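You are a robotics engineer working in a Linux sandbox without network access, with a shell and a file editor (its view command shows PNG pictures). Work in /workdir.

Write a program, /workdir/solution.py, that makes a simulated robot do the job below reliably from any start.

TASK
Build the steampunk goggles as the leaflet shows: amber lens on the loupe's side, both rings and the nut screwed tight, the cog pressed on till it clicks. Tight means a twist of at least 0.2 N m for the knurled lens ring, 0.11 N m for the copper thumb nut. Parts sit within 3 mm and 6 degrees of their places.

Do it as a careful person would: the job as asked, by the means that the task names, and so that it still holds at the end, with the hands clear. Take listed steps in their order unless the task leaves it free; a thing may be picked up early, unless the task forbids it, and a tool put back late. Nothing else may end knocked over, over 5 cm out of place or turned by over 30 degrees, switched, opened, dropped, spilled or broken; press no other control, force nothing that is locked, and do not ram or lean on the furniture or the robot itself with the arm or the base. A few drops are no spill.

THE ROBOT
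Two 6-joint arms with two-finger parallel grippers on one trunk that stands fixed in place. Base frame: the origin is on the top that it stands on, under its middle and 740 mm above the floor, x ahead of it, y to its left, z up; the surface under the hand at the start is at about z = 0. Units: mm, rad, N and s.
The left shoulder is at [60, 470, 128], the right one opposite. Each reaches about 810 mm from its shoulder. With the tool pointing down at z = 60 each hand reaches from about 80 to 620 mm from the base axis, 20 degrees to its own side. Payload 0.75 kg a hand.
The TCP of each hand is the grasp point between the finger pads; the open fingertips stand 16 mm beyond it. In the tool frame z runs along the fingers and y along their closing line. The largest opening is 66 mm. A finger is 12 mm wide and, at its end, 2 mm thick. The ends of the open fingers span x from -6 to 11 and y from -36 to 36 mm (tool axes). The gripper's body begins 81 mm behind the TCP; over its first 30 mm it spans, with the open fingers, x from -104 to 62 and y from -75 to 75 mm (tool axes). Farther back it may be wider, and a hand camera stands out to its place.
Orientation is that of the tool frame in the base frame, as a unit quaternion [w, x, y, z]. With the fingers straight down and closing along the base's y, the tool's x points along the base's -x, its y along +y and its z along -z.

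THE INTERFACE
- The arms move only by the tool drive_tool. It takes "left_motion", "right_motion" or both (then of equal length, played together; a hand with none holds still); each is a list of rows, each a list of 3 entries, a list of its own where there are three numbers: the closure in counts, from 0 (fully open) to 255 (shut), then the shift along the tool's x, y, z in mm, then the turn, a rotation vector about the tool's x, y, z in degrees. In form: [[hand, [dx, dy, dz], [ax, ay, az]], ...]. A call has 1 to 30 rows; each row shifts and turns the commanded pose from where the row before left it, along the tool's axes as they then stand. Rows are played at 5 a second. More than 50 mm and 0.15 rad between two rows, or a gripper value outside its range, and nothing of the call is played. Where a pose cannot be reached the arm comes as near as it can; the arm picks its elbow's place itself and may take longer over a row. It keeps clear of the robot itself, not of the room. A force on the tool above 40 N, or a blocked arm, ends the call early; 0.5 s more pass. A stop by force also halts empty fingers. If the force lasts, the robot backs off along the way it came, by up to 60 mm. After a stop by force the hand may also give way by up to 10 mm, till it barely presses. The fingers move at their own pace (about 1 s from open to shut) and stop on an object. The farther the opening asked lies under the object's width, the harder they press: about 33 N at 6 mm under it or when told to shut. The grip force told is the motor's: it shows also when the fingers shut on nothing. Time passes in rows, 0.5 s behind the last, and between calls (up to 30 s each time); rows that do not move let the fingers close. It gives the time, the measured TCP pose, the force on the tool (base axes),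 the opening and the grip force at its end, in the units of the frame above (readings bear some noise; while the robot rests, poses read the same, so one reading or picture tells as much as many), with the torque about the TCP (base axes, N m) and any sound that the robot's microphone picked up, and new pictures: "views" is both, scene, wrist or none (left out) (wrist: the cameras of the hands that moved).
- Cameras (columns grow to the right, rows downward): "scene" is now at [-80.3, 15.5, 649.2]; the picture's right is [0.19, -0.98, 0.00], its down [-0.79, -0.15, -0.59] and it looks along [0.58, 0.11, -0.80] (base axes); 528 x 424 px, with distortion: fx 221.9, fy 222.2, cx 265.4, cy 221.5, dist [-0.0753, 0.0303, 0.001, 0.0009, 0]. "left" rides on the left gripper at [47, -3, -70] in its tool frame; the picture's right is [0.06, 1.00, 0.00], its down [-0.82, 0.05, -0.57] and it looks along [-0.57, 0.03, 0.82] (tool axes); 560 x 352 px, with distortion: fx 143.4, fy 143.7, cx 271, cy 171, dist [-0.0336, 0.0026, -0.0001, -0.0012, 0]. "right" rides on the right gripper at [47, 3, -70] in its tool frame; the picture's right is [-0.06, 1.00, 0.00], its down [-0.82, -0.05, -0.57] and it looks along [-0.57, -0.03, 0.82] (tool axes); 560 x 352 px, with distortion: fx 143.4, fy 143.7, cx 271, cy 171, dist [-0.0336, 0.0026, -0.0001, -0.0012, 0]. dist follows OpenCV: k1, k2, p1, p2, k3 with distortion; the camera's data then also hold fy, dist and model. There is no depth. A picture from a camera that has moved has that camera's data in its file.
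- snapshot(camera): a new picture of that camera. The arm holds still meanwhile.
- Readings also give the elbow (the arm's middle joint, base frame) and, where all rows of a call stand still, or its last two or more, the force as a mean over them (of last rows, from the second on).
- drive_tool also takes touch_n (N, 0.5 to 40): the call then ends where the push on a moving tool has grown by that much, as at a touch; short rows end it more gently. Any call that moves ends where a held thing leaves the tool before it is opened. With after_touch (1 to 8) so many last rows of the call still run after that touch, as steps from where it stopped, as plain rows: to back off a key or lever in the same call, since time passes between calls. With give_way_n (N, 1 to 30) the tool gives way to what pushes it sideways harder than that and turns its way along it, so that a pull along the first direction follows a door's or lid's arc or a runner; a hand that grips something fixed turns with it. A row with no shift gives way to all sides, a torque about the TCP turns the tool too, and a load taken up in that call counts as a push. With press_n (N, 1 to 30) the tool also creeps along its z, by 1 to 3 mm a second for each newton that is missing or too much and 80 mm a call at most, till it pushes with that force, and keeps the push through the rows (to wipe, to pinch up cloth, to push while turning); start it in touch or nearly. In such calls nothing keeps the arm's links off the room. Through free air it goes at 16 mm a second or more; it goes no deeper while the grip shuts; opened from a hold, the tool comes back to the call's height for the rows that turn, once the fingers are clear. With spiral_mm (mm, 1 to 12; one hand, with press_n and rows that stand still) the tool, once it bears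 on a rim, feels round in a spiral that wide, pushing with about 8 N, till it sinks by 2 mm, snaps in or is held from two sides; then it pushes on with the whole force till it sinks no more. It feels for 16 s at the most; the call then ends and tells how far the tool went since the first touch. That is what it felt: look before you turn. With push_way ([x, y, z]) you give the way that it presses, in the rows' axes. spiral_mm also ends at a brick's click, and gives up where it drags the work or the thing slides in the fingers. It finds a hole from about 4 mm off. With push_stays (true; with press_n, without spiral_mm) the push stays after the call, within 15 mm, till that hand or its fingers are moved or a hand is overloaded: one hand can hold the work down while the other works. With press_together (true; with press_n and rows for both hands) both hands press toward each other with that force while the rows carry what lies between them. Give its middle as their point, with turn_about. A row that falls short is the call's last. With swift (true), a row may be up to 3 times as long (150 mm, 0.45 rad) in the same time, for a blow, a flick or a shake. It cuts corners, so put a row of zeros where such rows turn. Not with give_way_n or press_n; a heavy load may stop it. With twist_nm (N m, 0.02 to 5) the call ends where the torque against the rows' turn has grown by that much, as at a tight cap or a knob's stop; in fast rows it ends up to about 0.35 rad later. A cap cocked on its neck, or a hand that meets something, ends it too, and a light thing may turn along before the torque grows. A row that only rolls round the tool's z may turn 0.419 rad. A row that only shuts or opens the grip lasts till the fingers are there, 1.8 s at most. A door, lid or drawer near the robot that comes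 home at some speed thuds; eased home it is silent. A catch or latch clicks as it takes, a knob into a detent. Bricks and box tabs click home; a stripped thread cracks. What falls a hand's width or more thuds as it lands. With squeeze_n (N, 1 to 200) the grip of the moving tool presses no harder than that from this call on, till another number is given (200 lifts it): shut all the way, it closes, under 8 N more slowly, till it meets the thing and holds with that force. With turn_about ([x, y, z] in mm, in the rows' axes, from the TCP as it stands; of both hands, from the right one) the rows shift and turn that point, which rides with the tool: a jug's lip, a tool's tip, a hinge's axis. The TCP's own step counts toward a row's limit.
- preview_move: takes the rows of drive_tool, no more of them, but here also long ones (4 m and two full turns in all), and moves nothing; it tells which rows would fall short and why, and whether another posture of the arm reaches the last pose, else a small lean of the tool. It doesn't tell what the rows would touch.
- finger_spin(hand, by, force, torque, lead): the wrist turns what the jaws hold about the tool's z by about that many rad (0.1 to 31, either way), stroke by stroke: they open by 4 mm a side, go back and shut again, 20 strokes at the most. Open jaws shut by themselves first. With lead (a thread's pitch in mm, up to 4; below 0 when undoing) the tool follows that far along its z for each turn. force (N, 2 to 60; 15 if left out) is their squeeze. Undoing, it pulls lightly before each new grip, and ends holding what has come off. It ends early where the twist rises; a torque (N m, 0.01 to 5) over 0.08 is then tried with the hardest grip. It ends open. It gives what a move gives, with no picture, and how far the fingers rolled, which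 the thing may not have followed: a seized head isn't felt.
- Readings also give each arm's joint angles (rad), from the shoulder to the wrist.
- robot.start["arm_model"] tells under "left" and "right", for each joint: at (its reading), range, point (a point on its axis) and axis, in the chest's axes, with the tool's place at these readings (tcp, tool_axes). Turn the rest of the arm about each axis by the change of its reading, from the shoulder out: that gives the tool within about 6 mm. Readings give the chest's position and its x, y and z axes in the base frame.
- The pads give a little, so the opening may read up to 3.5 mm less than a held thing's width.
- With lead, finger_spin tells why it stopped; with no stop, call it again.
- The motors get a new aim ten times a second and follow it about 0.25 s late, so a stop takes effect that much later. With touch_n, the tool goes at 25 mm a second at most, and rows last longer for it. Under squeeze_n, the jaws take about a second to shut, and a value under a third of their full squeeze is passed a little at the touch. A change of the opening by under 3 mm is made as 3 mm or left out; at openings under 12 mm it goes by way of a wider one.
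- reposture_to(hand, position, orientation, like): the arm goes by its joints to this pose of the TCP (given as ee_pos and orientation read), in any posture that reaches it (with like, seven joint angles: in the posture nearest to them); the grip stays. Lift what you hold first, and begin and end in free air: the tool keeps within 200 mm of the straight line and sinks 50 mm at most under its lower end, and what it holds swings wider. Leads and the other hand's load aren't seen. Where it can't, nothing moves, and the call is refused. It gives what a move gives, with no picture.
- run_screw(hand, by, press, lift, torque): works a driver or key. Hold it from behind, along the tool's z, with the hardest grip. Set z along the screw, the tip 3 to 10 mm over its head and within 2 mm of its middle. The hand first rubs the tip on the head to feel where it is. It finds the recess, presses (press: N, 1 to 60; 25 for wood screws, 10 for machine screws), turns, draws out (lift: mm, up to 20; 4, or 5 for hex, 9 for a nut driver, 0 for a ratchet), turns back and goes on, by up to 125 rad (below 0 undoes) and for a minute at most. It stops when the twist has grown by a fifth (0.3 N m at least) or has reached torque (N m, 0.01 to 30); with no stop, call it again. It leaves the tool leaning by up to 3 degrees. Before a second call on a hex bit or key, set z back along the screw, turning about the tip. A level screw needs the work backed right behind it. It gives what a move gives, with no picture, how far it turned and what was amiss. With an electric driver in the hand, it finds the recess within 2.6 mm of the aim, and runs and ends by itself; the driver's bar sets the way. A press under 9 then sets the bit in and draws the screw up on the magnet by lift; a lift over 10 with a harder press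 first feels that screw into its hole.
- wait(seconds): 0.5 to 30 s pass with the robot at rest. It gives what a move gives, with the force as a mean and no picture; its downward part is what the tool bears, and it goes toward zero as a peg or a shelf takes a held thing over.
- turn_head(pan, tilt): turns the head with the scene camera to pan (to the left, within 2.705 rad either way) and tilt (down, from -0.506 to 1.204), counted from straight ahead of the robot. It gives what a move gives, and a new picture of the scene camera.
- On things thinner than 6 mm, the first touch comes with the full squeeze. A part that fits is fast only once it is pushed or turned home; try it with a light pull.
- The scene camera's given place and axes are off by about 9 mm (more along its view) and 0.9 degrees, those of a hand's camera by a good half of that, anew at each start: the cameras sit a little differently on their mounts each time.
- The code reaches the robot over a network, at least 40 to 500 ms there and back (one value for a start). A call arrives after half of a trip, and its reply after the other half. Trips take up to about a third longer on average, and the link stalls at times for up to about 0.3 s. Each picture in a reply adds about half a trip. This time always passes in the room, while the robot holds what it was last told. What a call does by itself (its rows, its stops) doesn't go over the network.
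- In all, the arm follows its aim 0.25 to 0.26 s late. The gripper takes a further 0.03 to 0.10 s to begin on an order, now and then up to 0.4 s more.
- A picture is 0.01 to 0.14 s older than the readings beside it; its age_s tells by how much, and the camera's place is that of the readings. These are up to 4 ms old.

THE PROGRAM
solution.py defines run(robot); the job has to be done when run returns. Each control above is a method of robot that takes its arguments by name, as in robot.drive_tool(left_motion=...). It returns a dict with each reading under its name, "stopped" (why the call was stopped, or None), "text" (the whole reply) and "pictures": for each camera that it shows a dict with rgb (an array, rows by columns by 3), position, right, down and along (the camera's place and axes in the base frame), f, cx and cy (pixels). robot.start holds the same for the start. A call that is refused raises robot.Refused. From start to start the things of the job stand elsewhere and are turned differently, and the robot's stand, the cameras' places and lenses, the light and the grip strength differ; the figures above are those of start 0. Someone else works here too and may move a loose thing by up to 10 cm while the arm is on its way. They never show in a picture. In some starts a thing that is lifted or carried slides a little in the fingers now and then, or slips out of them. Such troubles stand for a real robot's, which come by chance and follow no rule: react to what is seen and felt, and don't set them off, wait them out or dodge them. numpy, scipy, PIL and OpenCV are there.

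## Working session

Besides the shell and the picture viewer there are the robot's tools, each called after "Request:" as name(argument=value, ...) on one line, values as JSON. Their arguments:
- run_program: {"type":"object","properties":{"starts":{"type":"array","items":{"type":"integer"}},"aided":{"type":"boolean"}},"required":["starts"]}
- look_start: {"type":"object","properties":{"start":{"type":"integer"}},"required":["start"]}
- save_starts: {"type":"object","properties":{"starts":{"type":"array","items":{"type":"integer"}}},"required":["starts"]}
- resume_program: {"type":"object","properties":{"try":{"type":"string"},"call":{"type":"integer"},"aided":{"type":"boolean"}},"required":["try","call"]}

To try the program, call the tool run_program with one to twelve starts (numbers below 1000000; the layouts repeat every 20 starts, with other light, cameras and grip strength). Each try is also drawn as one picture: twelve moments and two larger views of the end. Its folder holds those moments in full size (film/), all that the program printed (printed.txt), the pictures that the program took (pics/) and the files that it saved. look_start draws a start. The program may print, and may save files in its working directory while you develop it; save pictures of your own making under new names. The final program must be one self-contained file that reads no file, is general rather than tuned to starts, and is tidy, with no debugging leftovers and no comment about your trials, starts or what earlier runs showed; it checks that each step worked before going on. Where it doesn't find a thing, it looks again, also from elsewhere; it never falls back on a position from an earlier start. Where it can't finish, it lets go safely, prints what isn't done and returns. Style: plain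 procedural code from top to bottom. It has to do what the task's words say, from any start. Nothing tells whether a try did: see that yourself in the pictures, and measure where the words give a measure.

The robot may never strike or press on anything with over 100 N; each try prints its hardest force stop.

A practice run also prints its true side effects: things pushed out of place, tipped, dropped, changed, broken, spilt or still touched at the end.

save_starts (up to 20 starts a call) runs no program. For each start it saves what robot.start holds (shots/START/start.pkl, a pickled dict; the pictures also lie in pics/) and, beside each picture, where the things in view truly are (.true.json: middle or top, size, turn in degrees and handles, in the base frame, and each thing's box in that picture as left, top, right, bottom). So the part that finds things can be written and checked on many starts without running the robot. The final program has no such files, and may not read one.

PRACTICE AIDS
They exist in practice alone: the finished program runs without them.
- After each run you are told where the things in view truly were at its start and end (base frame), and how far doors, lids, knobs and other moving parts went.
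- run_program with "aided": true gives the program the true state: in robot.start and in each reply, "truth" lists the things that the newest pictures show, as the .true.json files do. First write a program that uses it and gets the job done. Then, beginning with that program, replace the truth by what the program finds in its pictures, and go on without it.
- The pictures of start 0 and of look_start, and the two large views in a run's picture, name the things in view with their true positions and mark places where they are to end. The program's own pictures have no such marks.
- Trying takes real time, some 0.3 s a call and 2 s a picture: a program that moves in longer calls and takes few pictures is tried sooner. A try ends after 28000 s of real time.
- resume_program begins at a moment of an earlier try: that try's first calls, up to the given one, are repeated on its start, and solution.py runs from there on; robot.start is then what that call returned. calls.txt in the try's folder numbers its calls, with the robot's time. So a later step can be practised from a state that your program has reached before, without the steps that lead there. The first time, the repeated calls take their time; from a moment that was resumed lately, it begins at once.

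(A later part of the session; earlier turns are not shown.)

Request:
run_program(starts=[2], aided=true)

```text
start 2: the program ran to its end; ended at 25 s after 15 calls; force stops 0; side effects: none; picture: runs/002_start2/film.png
truly, at the start (base frame, mm): goggle frame middle [220.0, 25.0, 38.0], turned -90.0 degrees; green goggle lens middle [371.0, -33.0, 5.0], turned -80.0 degrees; amber goggle lens middle [154.0, 209.0, 14.0], turned -122.0 degrees; black loupe spacer middle [283.0, -33.0, 22.0], turned -137.0 degrees; swing loupe middle [181.0, -205.0, 13.0], turned -88.0 degrees; knurled lens ring middle [308.0, 256.0, 16.0], turned 18.0 degrees; knurled lens ring middle [170.0, 290.0, 16.0], turned -90.0 degrees; copper thumb nut middle [338.0, -208.0, 7.0], turned 179.0 degrees; silver brow cog middle [128.0, -192.0, 16.0], turned 21.0 degrees; goggles leaflet middle [524.0, 38.0, 133.0], turned -88.0 degrees; goggles project board middle [220.0, 25.0, 11.0], turned -90.0 degrees
truly, at the end (base frame, mm): goggle frame middle [220.0, 25.0, 38.0], turned -90.0 degrees; green goggle lens middle [371.0, -33.0, 5.0], turned -80.0 degrees; amber goggle lens middle [154.0, 209.0, 14.0], turned -122.0 degrees; black loupe spacer middle [283.0, -33.0, 22.0], turned -137.0 degrees; swing loupe middle [181.0, -205.0, 13.0], turned -88.0 degrees; knurled lens ring middle [308.0, 256.0, 16.0], turned 18.0 degrees; knurled lens ring middle [170.0, 290.0, 16.0], turned -90.0 degrees; copper thumb nut middle [338.0, -208.0, 7.0], turned 179.0 degrees; silver brow cog middle [128.0, -192.0, 16.0], turned 21.0 degrees; goggles project board middle [220.0, 25.0, 11.0], turned -90.0 degrees; goggles leaflet middle [524.0, 38.0, 133.0], turned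 -88.0 degrees; art brush middle [532.0, 690.0, 125.0], turned -176.0 degrees; art brush middle [525.0, 699.0, 126.0], turned -162.0 degrees
_z': [9.0, 35.0]}, {'name': 'swing loupe', 'centre': [181.0, -205.0, 13.0], 'size': [69.0, 30.0, 8.0], 'yaw': -88.0, 'tilt': 0, 'foot_top_z': [9.0, 17.0]}, {'name': 'knurled lens ring', 'centre': [308.0, 256.0, 16.0], 'size': [58.0, 58.0, 14.0], 'yaw': 18.0, 'tilt': 0, 'foot_top_z': [9.0, 24.0]}, {'name': 'knurled lens ring', 'centre': [170.0, 290.0, 16.0], 'size': [58.0, 58.0, 14.0], 'yaw': -90.0, 'tilt': 0, 'foot_top_z': [9.0, 24.0]}, {'name': 'copper thumb nut', 'centre': [338.0, -208.0, 7.0], 'size': [22.0, 22.0, 14.0], 'yaw': 179.0, 'tilt': 0, 'foot_top_z': [0.0, 14.0]}, {'name': 'silver brow cog', 'centre': [128.0, -192.0, 16.0], 'size': [22.0, 21.0, 14.0], 'yaw': 21.0, 'tilt': 0, 'foot_top_z': [9.0, 23.0]}, {'name': 'goggles project board', 'centre': [220.0, 25.0, 11.0], 'size': [620.0, 200.0, 21.0], 'yaw': -90.0, 'tilt': 0, 'foot_top_z': [0.0, 21.0]}, {'name': 'goggles leaflet', 'centre': [524.0, 38.0, 133.0], 'size': [420.0, 193.0, 265.0], 'yaw': -88.0, 'tilt': 0, 'foot_top_z': [0.0, 265.0]}, {'name': 'art brush', 'centre': [532.0, 690.0, 125.0], 'size': [225.0, 9.0, 10.0], 'yaw': -176.0, 'tilt': 95, 'foot_top_z': [13.0, 236.0]}, {'name': 'art brush', 'centre': [525.0, 699.0, 126.0], 'size': [225.0, 9.0, 10.0], 'yaw': -162.0, 'tilt': 89, 'foot_top_z': [14.0, 239.0]}]
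right [439.0, -110, 250] -> [ 432.2 -111.2  256. ] [1.3 0.2 0.4] [-0.2, 0.8, 3.8] None 5.6
right [439.0, -10, 250] -> [446.7 -14.8 242.8] [-0.4 -0.2 -0.7] [-5.7, -12.8, -3.7] None 7.2
right [439.0, 90, 250] -> [442.7  42.  247.5] [-0.7 -0.5 -0.5] [-2.6, -8.7, -1.8] None 8.7
right [439.0, 180, 250] -> [441.9  42.7 247.1] [-0.7 -0.2 -0.2] [-1.9, -5.5, -0.7] None 9.7
right [418.0, -110, 180] -> [ 414.6 -103.3  176.5] [-0.5  0.2  0.2] [3.5, 8.8, 0.0] None 11.8
right [418.0, -10, 180] -> [420.7 -18.7 186.2] [ 0.6 -0.1 -0.1] [-3.6, -9.9, -1.5] None 13.2
right [418.0, 90, 180] -> [419.5  77.4 180.5] [ 0.5 -0.2 -0.1] [-4.5, -12.8, -2.1] None 14.8
right [418.0, 180, 180] -> [419.4  77.4 180.3] [ 0.5 -0.2 -0.1] [-4.5, -12.1, -0.3] None 15.8
right [400.0, -110, 120] -> [ 398.2 -107.3  116.5] [-0.5  0.4  0.1] [3.8, 7.6, -2.1] None 17.9
right [400.0, -10, 120] -> [401.  -14.5 125.9] [ 0.  -0.2  0. ] [-4.4, -10.0, 0.2] None 19.3
right [400.0, 90, 120] -> [401.6  90.3 118. ] [-0.3 -0.2  0.1] [-5.9, -17.1, -1.4] None 20.8
right [400.0, 180, 120] -> [403.2  97.7 118.4] [ 0.1 -0.  -0.5] [-1.2, -5.6, 1.7] None 21.9
right [230, -100, 220] -> [227.4 -98.  215.2] [-0.1 -0.7  0.6] [2.1, 8.5, 2.6] None 24.4
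```

```bash
cd /workdir; ls -R runs/002_start2 | head -80; head -c 3500 runs/002_start2/printed.txt; cat runs/002_start2/calls.txt | cut -c1-200
```

```text
runs/002_start2:
calls.txt
film
film.png
log.pkl
pics
printed.txt
solution.py

runs/002_start2/film:
00_0s.png
01_3s.png
02_3s.png
03_9s.png
04_9s.png
05_15s.png
06_15s.png
07_21s.png
08_21s.png
09_24s.png
10_24s.png
11_25s.png

runs/002_start2/pics:
000_left.json
000_left.png
000_right.json
000_right.png
000_scene.json
000_scene.png
002_right.json
002_right.png
002_scene.json
002_scene.png
003_right.json
003_right.png
004_right.json
004_right.png
005_right.json
005_right.png
007_right.json
007_right.png
008_right.json
008_right.png
009_right.json
009_right.png
010_right.json
010_right.png
012_right.json
012_right.png
013_right.json
013_right.png
014_right.json
014_right.png
015_right.json
015_right.png
017_right.json
017_right.png
018_right.json
018_right.png
018_scene.json
018_scene.png
left [250, 400, 220] -> [252.2 398.3 221.5] [-0.5 -0.3  0.1] [3.7, -3.1, 3.9] None 1.9
right [230, -100, 220] -> [232.9 -97.7 217.9] [-0.3  0.1  0.1] [5.3, 8.0, 2.5] None 3.0
clock: 3.0
left_ee_pos: [251.7, 398.7, 221.1]
left_orientation: [0.003, 0.0, 1.0, -0.004]
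left_ft_force: [4.3, -3.3, 2.7]
left_ft_torque: [0.07, -0.04, 0.13]
left_gripper_width: 66.0
left_grip_force: 0.0
left_joint angles: [0.349, -0.518, 0.0, 2.08, 0.007, 1.573, 0.347]
left_elbow: [-31.1, 503.0, 417.9]
right_ee_pos: [232.9, -97.7, 217.9]
right_orientation: [-0.001, -0.001, 1.0, -0.003]
right_ft_force: [5.3, 8.0, 2.5]
right_ft_torque: [0.02, 0.02, 0.09]
right_gripper_width: 66.0
right_grip_force: 0.1
right_joint angles: [1.136, 0.178, 0.0, 1.377, 0.0, 1.593, 1.134]
right_elbow: [107.1, -369.2, 413.0]
right joints allow a turn about the tool's z of: [1.92, -4.189]
chest position: [0.1, -0.0, 128.0]
chest axes: [[1.0, 0.0, 0.0], [0.0, 1.0, 0.0], [0.0, 0.0, 1.0]]
head pan, tilt: [0.054, 1.201]
dict_keys(['stopped', 'text', 'clock', 'left_ee_pos', 'left_orientation', 'left_ft_force', 'left_ft_torque', 'left_gripper_width', 'left_grip_force', 'left_joint angles', 'left_elbow', 'right_ee_pos', 'right_orientation', 'right_ft_force', 'right_ft_torque', 'right_gripper_width', 'right_grip_force', 'right_joint angles', 'right_elbow', "right joints allow a turn about the tool's z of", 'chest position', 'chest axes', 'head pan, tilt', 'truth', 'pictures'])
[{'name': 'goggle frame', 'centre': [220.0, 25.0, 38.0], 'size': [236.0, 54.0, 55.0], 'yaw': -90.0, 'tilt': 0, 'foot_top_z': [10.0, 65.0]}, {'name': 'green goggle lens', 'centre': [371.0, -33.0, 5.0], 'size': [42.0, 42.0, 9.0], 'yaw': -80.0, 'tilt': 0, 'foot_top_z': [0.0, 9.0]}, {'name': 'amber goggle lens', 'centre': [154.0, 209.0, 14.0], 'size': [42.0, 42.0, 9.0], 'yaw': -122.0, 'tilt': 0, 'foot_top_z': [9.0, 18.0]}, {'name': 'black loupe spacer', 'centre': [283.0, -33.0, 22.0], 'size': [14.0, 14.0, 26.0], 'yaw': -137.0, 'tilt': 0, 'foot_top_z': [9.0, 35.0]}, {'name': 'swing loupe', 'centre': [181.0, -205.0, 13.0], 'size':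 [69.0, 30.0, 8.0], 'yaw': -88.0, 'tilt': 0, 'foot_top_z': [9.0, 17.0]}, {'name': 'knurled lens ring', 'centre': [308.0, 256.0, 16.0], 'size': [58.0, 58.0, 14.0], 'yaw': 18.0, 'tilt': 0, 'foot_top_z': [9.0, 24.0]}, {'name': 'knurled lens ring', 'centre': [170.0, 290.0, 16.0], 'size': [58.0, 58.0, 14.0], 'yaw': -90.0, 'tilt': 0, 'foot_top_z': [9.0, 24.0]}, {'name': 'copper thumb nut', 'centre': [338.0, -208.0, 7.0], 'size': [22.0, 22.0, 14.0], 'yaw': 179.0, 'tilt': 0, 'foot_top_z': [0.0, 14.0]}, {'name': 'silver brow cog', 'centre': [128.0, -192.0, 16.0], 'size': [22.0, 21.0, 14.0], 'yaw': 21.0, 'tilt': 0, 'foot_top_z': [9.0, 23.0]}, {'name': 'goggles project board', 'centre': [220.0, 25.0, 11.0], 'size': [620.0, 200.0, 21.0], 'yaw': -90.0, 'tilt': 0, 'foot_top_z': [0.0, 21.0]}, {'name': 'goggles leaflet', 'centre': [524.0, 38.0, 133.0], 'size': [420.0, 193.0, 265.0], 'yaw': -88.0, 'tilt': 0, 'foot_top_z': [0.0, 265.0]}, {'name': 'art brush', 'centre': [532.0, 690.0, 125.0], 'size': [225.0, 9.0, 10.0], 'yaw': -176.0, 'tilt': 95, 'foot_top_z': [13.0, 236.0]}, {'name': 'art brush', 'centre': [525.0, 699.0, 126.0], 'size': [225.0, 9.0, 10.0], 'yaw': -162.0, 'tilt': 89, 'foot_top_z': [14.0, 239.0]}]
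right [439.0, -110, 250] -> [ 432.2 -111.2  256. ] [1.3 0.2 0.4] [-0.2, 0.8, 3.8] None 5.6
right [439.0, -10, 250] -> [446.7 -14.8 242.8] [-0.4 -0.2 -0.7] [-5.7, -12.8, -3.7] None 7.2
right [439.0, 90, 250] -> [442.1 1.9 s drive_tool
2 3.0 s drive_tool
3 5.6 s drive_tool
4 7.2 s drive_tool
5 8.7 s drive_tool
6 9.7 s drive_tool
7 11.8 s drive_tool
8 13.2 s drive_tool
9 14.8 s drive_tool
10 15.8 s drive_tool
11 17.9 s drive_tool
12 19.3 s drive_tool
13 20.8 s drive_tool
14 21.9 s drive_tool
15 24.4 s drive_tool
```

View /workdir/runs/002_start2/film.png

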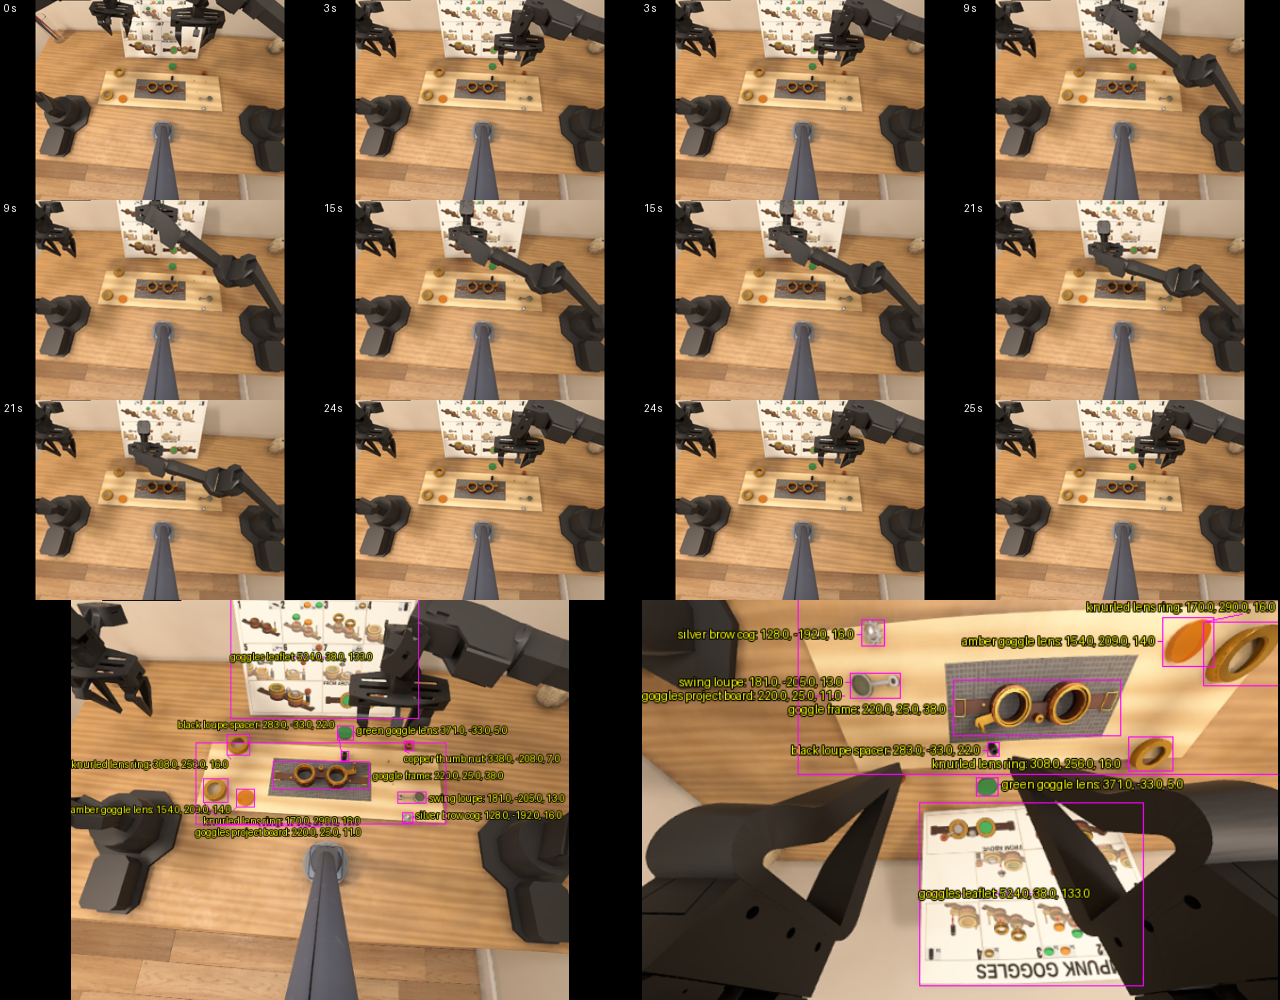

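```bash
cd /workdir; python3 -c "
import cv2,numpy as np,glob
fs=sorted(glob.glob('runs/002_start2/pics/0*_right.png'))[2:-1]
ims=[cv2.imread(f)[::-1,::-1] for f in fs]
cv2.imwrite('v/a.png',np.vstack([np.hstack(ims[i:i+3]) for i in range(0,12,3)]))
"
```

```text
(no output)
```

View /workdir/v/a.png

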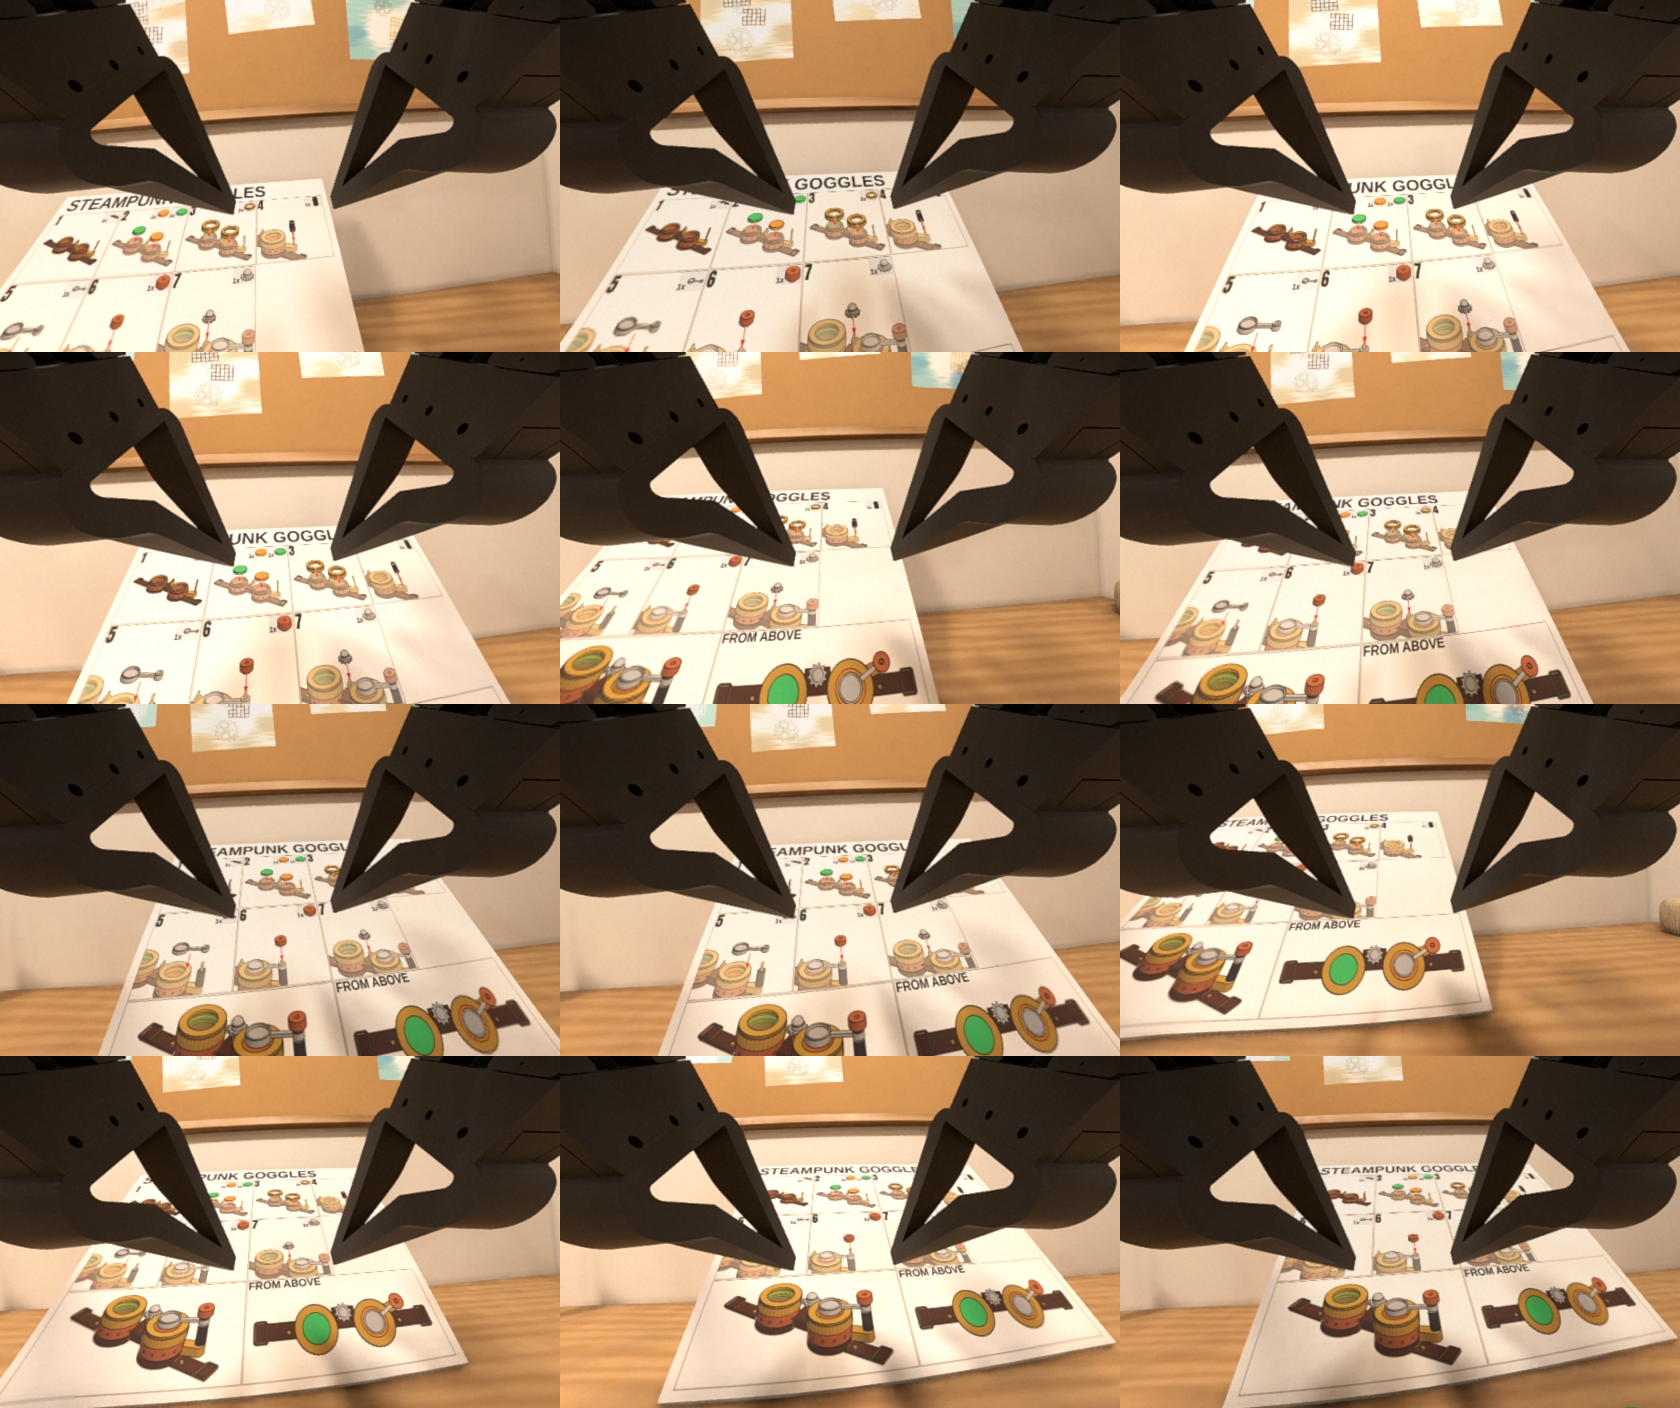

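```bash
cd /workdir; python3 -c "
import cv2,numpy as np,glob
a=cv2.imread('runs/002_start2/pics/014_right.png')[::-1,::-1]
b=cv2.imread('runs/002_start2/pics/004_right.png')[::-1,::-1]
c=cv2.imread('runs/002_start2/pics/009_right.png')[::-1,::-1]
d=cv2.imread('runs/002_start2/pics/013_right.png')[::-1,::-1]
f=lambda x:cv2.resize(x,None,fx=4,fy=4,interpolation=cv2.INTER_CUBIC)
cv2.imwrite('v/a.png',np.vstack([f(b[190:300,60:450]),f(c[200:310,110:500]),f(d[220:330,60:450])]))
"
```

```text
(no output)
```

View /workdir/v/a.png

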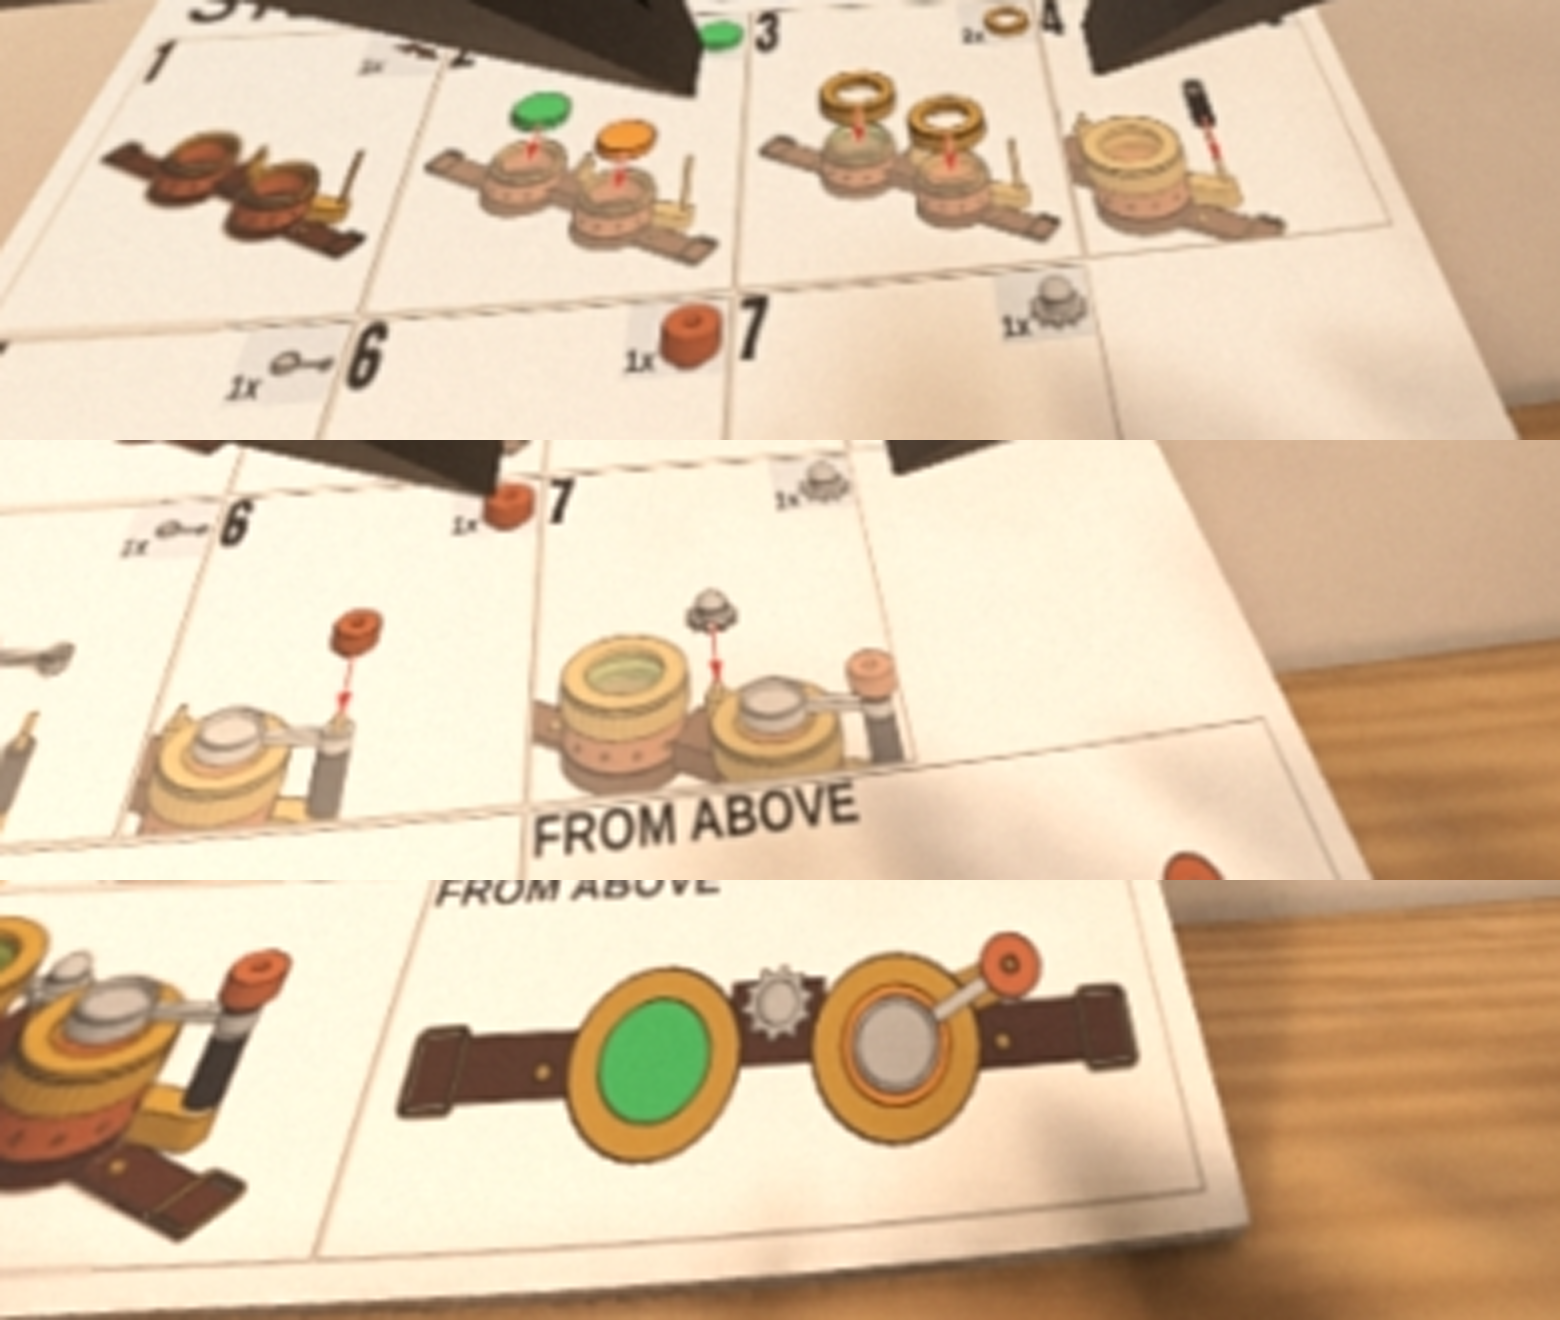

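```bash
cd /workdir; mkdir -p dev; cat > dev/base0.py <<'EOF'
import numpy as np, pickle, time
from scipy.spatial.transform import Rotation as Rot
np.set_printoptions(precision=2,suppress=True,linewidth=160)
DOWN=np.diag([-1.,1,-1])
def Rax(ax,a): return Rot.from_euler(ax,a,degrees=True).as_matrix()
def pose(r,h):
    q=r[h+'_orientation']
    return np.array(r[h+'_ee_pos'],float), Rot.from_quat([q[1],q[2],q[3],q[0]]).as_matrix()
def rows_to(p0,R0,p1,R1,grip,step=40,ang=0.13):
    rv=Rot.from_matrix(R0.T@R1).as_rotvec()
    n=int(max(1,np.ceil(np.linalg.norm(p1-p0)/step),np.ceil(np.linalg.norm(rv)/ang)))
    rows=[];R=R0
    for i in range(n):
        rows.append([grip,(R.T@(p1-p0)/n).tolist(),np.degrees(rv/n).tolist()])
        R=R@Rot.from_rotvec(rv/n).as_matrix()
    return rows
class S: pass
def init(robot):
    S.robot=robot; S.r=robot.start; S.log=[dict(r=robot.start)]
    S.cmd={h:pose(S.r,h) for h in ('left','right')}
def go(h,p,R,grip=0,views='none',hold=0,quiet=False,step=40,**kw):
    p=np.array(p,float)
    p0,R0=S.cmd[h]
    rows=rows_to(p0,R0,p,R,grip,step)+[[grip,[0,0,0],[0,0,0]]]*hold
    S.r=r=S.robot.drive_tool(**{h+'_motion':rows},views=views,**kw)
    S.cmd[h]=(p,R)
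    p1,R1=pose(r,h)
    if not quiet: print(h,p,'err',p1-p,np.degrees(Rot.from_matrix(R1@R.T).as_rotvec()),r[h+'_ft_force'],r['stopped'],r['clock'])
    S.log.append(dict(h=h,p=p,R=R,r=r))
def save(): pickle.dump(S.log,open('log.pkl','wb'))
EOF
cat dev/base0.py - > solution.py <<'EOF'
def run(robot):
    init(robot)
    go('left',[250,400,220],DOWN)
    go('right',[230,-20,150],DOWN)
    def around(h,c,z,yaws,back=0):
        for a in yaws:
            R=Rax('z',a)@DOWN
            go(h,np.array([c[0],c[1],z])+R[:,0]*back,R,views='wrist')
    around('right',(220,-10),90,(0,45,90,135),10)
    around('right',(220,10),110,(90,0,-45,-90),-30)
    go('right',[230,-200,120],DOWN)
    around('right',(338,-208),32,(0,),5)
    around('right',(181,-205),40,(0,60),5)
    around('right',(128,-192),42,(60,),5)
    go('right',[230,-200,120],DOWN)
    go('right',[283,-33,120],DOWN)
    around('right',(283,-33),60,(60,),5)
    go('right',[283,-33,120],DOWN)
    go('right',[250,-300,200],DOWN)
    go('left',[300,256,100],DOWN)
    around('left',(308,256),45,(0,),5)
    around('left',(308,256),45,(0,),-45)
    around('left',(154,209),45,(0,),5)
    go('left',[220,60,120],DOWN)
    around('left',(220,60),90,(0,-45,-90,-135),10)
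    go('left',[250,300,200],DOWN)
    save()
EOF
```

```text
(no output)
```

Request:
run_program(starts=[2], aided=true)

```text
start 2: the program ran to its end; ended at 64 s after 30 calls; force stops 0; side effects: none; picture: runs/003_start2/film.png
truly, at the start (base frame, mm): goggle frame middle [220.0, 25.0, 38.0], turned -90.0 degrees; green goggle lens middle [371.0, -33.0, 5.0], turned -80.0 degrees; amber goggle lens middle [154.0, 209.0, 14.0], turned -122.0 degrees; black loupe spacer middle [283.0, -33.0, 22.0], turned -137.0 degrees; swing loupe middle [181.0, -205.0, 13.0], turned -88.0 degrees; knurled lens ring middle [308.0, 256.0, 16.0], turned 18.0 degrees; knurled lens ring middle [170.0, 290.0, 16.0], turned -90.0 degrees; copper thumb nut middle [338.0, -208.0, 7.0], turned 179.0 degrees; silver brow cog middle [128.0, -192.0, 16.0], turned 21.0 degrees; goggles leaflet middle [524.0, 38.0, 133.0], turned -88.0 degrees; goggles project board middle [220.0, 25.0, 11.0], turned -90.0 degrees
truly, at the end (base frame, mm): goggle frame middle [220.0, 25.0, 38.0], turned -90.0 degrees; green goggle lens middle [371.0, -33.0, 5.0], turned -80.0 degrees; amber goggle lens middle [154.0, 209.0, 14.0], turned -122.0 degrees; black loupe spacer middle [283.0, -33.0, 22.0], turned -137.0 degrees; swing loupe middle [181.0, -205.0, 13.0], turned -88.0 degrees; knurled lens ring middle [308.0, 256.0, 16.0], turned 18.0 degrees; knurled lens ring middle [170.0, 290.0, 16.0], turned -90.0 degrees; copper thumb nut middle [338.0, -208.0, 7.0], turned 179.0 degrees; silver brow cog middle [128.0, -192.0, 16.0], turned 21.0 degrees; goggles project board middle [220.0, 25.0, 11.0], turned -90.0 degrees; goggles leaflet middle [524.0, 38.0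, 133.0], turned -88.0 degrees
.47 -5.7 ] [-0.72 -0.05  0.03] [1.1, 5.6, -1.1] None 6.8
right [220. -20.  90.] err [-1.6  0.4 -6.1] [-0.57  0.08 -0.16] [2.4, 8.4, -0.9] None 9.0
right [227.07 -17.07  90.  ] err [-2.37 -0.93  0.4 ] [-0.19 -0.17 -0.03] [-4.0, -8.7, -0.8] None 11.2
right [220.  40. 110.] err [ 3.  -2.7  1.5] [ 0.08 -0.41  0.16] [-4.1, -13.6, -2.7] None 13.5
right [250.  10. 110.] err [-2.1  1.2 -8.8] [-0.92  0.11  0.92] [5.2, 13.7, 0.2] None 16.9
right [241.21 -11.21 110.  ] err [-1.11  1.61 -8.  ] [-0.93  0.14  0.84] [5.7, 11.1, 0.3] None 19.1
right [220. -20. 110.] err [ 3.7 -1.2 -6.7] [-0.73  0.08  0.32] [5.3, 10.9, -0.1] None 21.3
right [ 230. -200.  120.] err [-1.5  3.7 -0.1] [-0.11 -0.11 -0.11] [3.1, 6.9, 0.5] None 24.8
right [ 333. -208.   32.] err [-4.3  0.4  1.8] [ 0.    0.11 -0.11] [-4.7, -4.3, 0.7] None 26.3
right [ 176. -205.   40.] err [ 3.3  1.1 -1.3] [-0.11 -0.34  0.  ] [4.2, 6.3, -1.8] None 27.9
right [ 178.5  -209.33   40.  ] err [0.5  2.63 0.9 ] [ 0.21 -0.14 -0.1 ] [0.7, 5.3, -1.3] None 30.5
right [ 125.5  -196.33   42.  ] err [3.6  1.63 0.5 ] [ 0.27 -0.24  0.1 ] [2.1, 7.0, -1.9] None 31.8
right [ 230. -200.  120.] err [-2.2 -1.3  0.1] [0.23 0.11 1.03] [-3.2, -4.2, -3.4] None 34.4
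right [283. -33. 120.] err [-0.1 -4.9  0.6] [ 0.   -0.11  0.11] [-4.5, -10.3, -2.0] None 36.1
right [280.5  -37.33  60.  ] err [3.6  1.93 5.5 ] [ 0.49 -0.38 -0.77] [-0.2, 0.2, 3.4] None 38.6
right [283. -33. 120.] err [ 0.8 -2.2 -7.3] [-1.15  0.57  0.34] [0.2, 0.5, -3.1] None 41.4
right [ 250. -300.  200.] err [-0.3  1.8  0.7] [ 0.8  -0.23 -0.11] [2.8, 4.3, 1.6] None 43.7
left [300. 256. 100.] err [-1.   4.2  2.2] [-0.11  0.23  0.  ] [-5.7, 5.2, -1.0] None 45.4
left [303. 256.  45.] err [ 4.4 -2.9  5.4] [-0.57 -0.46  0.23] [1.7, 0.1, 3.9] None 46.5
left [353. 256.  45.] err [-2.3 -1.1  0.3] [-0.23  0.    0.11] [-5.8, 3.5, -0.6] None 47.8
left [149. 209.  45.] err [ 2.  -2.4 -2.3] [ 0.23 -0.34  0.  ] [2.6, -6.7, -1.4] None 49.8
left [220.  60. 120.] err [-3.6  1.9 -2.1] [ 0.23 -0.34  0.  ] [-4.5, 7.9, -2.4] None 51.6
left [210.  60.  90.] err [ 4.9 -1.   4.4] [-0.34 -0.57  0.11] [1.2, -2.4, 2.3] None 52.5
left [212.93  67.07  90.  ] err [ 0.67 -0.87 -4.7 ] [ 0.59 -0.37 -0.03] [2.6, -10.4, 0.0] None 54.8
left [220.  70.  90.] err [ 0.5 -0.7 -5. ] [ 0.73 -0.24 -0.  ] [1.9, -9.9, -0.5] None 57.0
left [227.07  67.07  90.  ] err [-0.97  1.93 -0.2 ] [ 0.45 -0.19  0.03] [-3.0, 7.8, -0.3] None 59.2
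left [250. 300. 200.] err [ 1.7 -2.2 -0.2] [-0.11 -0.11 -0.69] [4.1, -4.7, 0.8] None 63.9
```

```bash
cd /workdir; cat > dev/mont.py <<'EOF'
import cv2,numpy as np
def mont(ims,cols,path='/workdir/v/a.png'):
    h=max(i.shape[0] for i in ims); w=max(i.shape[1] for i in ims)
    rows=(len(ims)+cols-1)//cols
    o=np.zeros((rows*h,cols*w,3),np.uint8)
    for k,i in enumerate(ims):
        o[k//cols*h:k//cols*h+i.shape[0],k%cols*w:k%cols*w+i.shape[1]]=i
    cv2.imwrite(path,o)
def up(x,s): return cv2.resize(np.ascontiguousarray(x),None,fx=s,fy=s,interpolation=cv2.INTER_CUBIC)
EOF
python3 -c "
import sys; sys.path.insert(0,'dev')
from mont import *
import pickle
L=pickle.load(open('runs/003_start2/log.pkl','rb'))
ims=[e['r']['pictures'][e['h']]['rgb'][:,:,::-1] for e in L[1:] if e['r']['pictures']]
print(len(ims))
mont([i[:240] for i in ims],3)
"
```

```text
20
```

View /workdir/v/a.png

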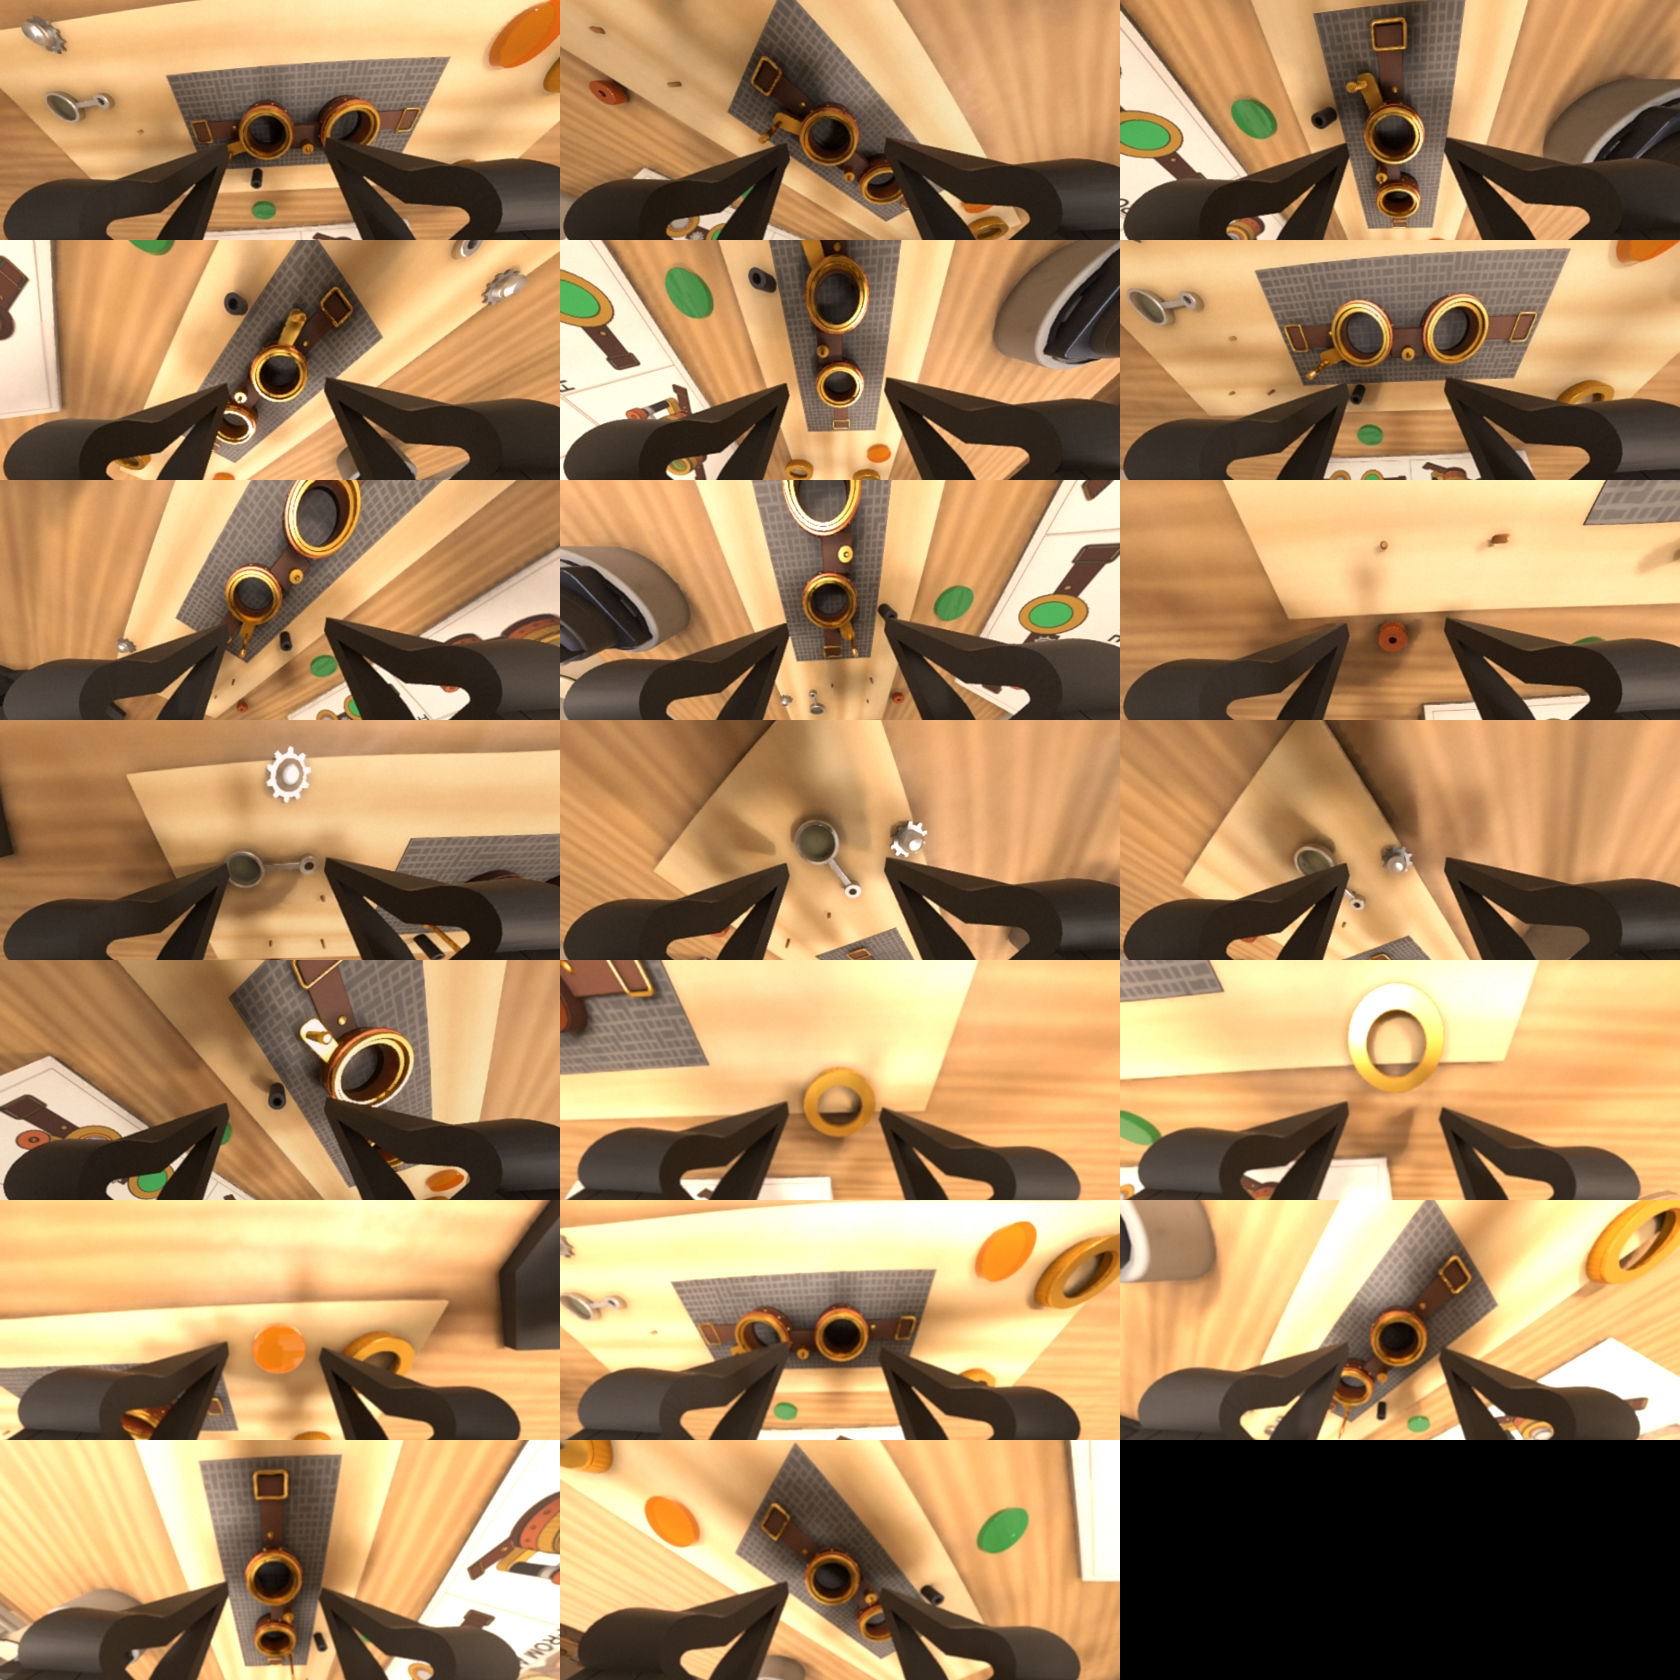

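```bash
cd /workdir; python3 -c "
import sys; sys.path.insert(0,'dev')
from mont import *
import pickle
L=pickle.load(open('runs/003_start2/log.pkl','rb'))
ims=[e['r']['pictures'][e['h']]['rgb'][:,:,::-1] for e in L[1:] if e['r']['pictures']]
mont([up(ims[12][0:160,240:440],4),up(ims[5][30:190,140:340],4),up(ims[2][0:160,170:370],4),up(ims[6][0:160,190:390],4),
 np.hstack([up(ims[8][130:184,245:300],7),up(ims[9][25:85,260:320],7)[:378]]),up(ims[10][90:185,220:380],5)],2)
"
```

```text
(no output)
```

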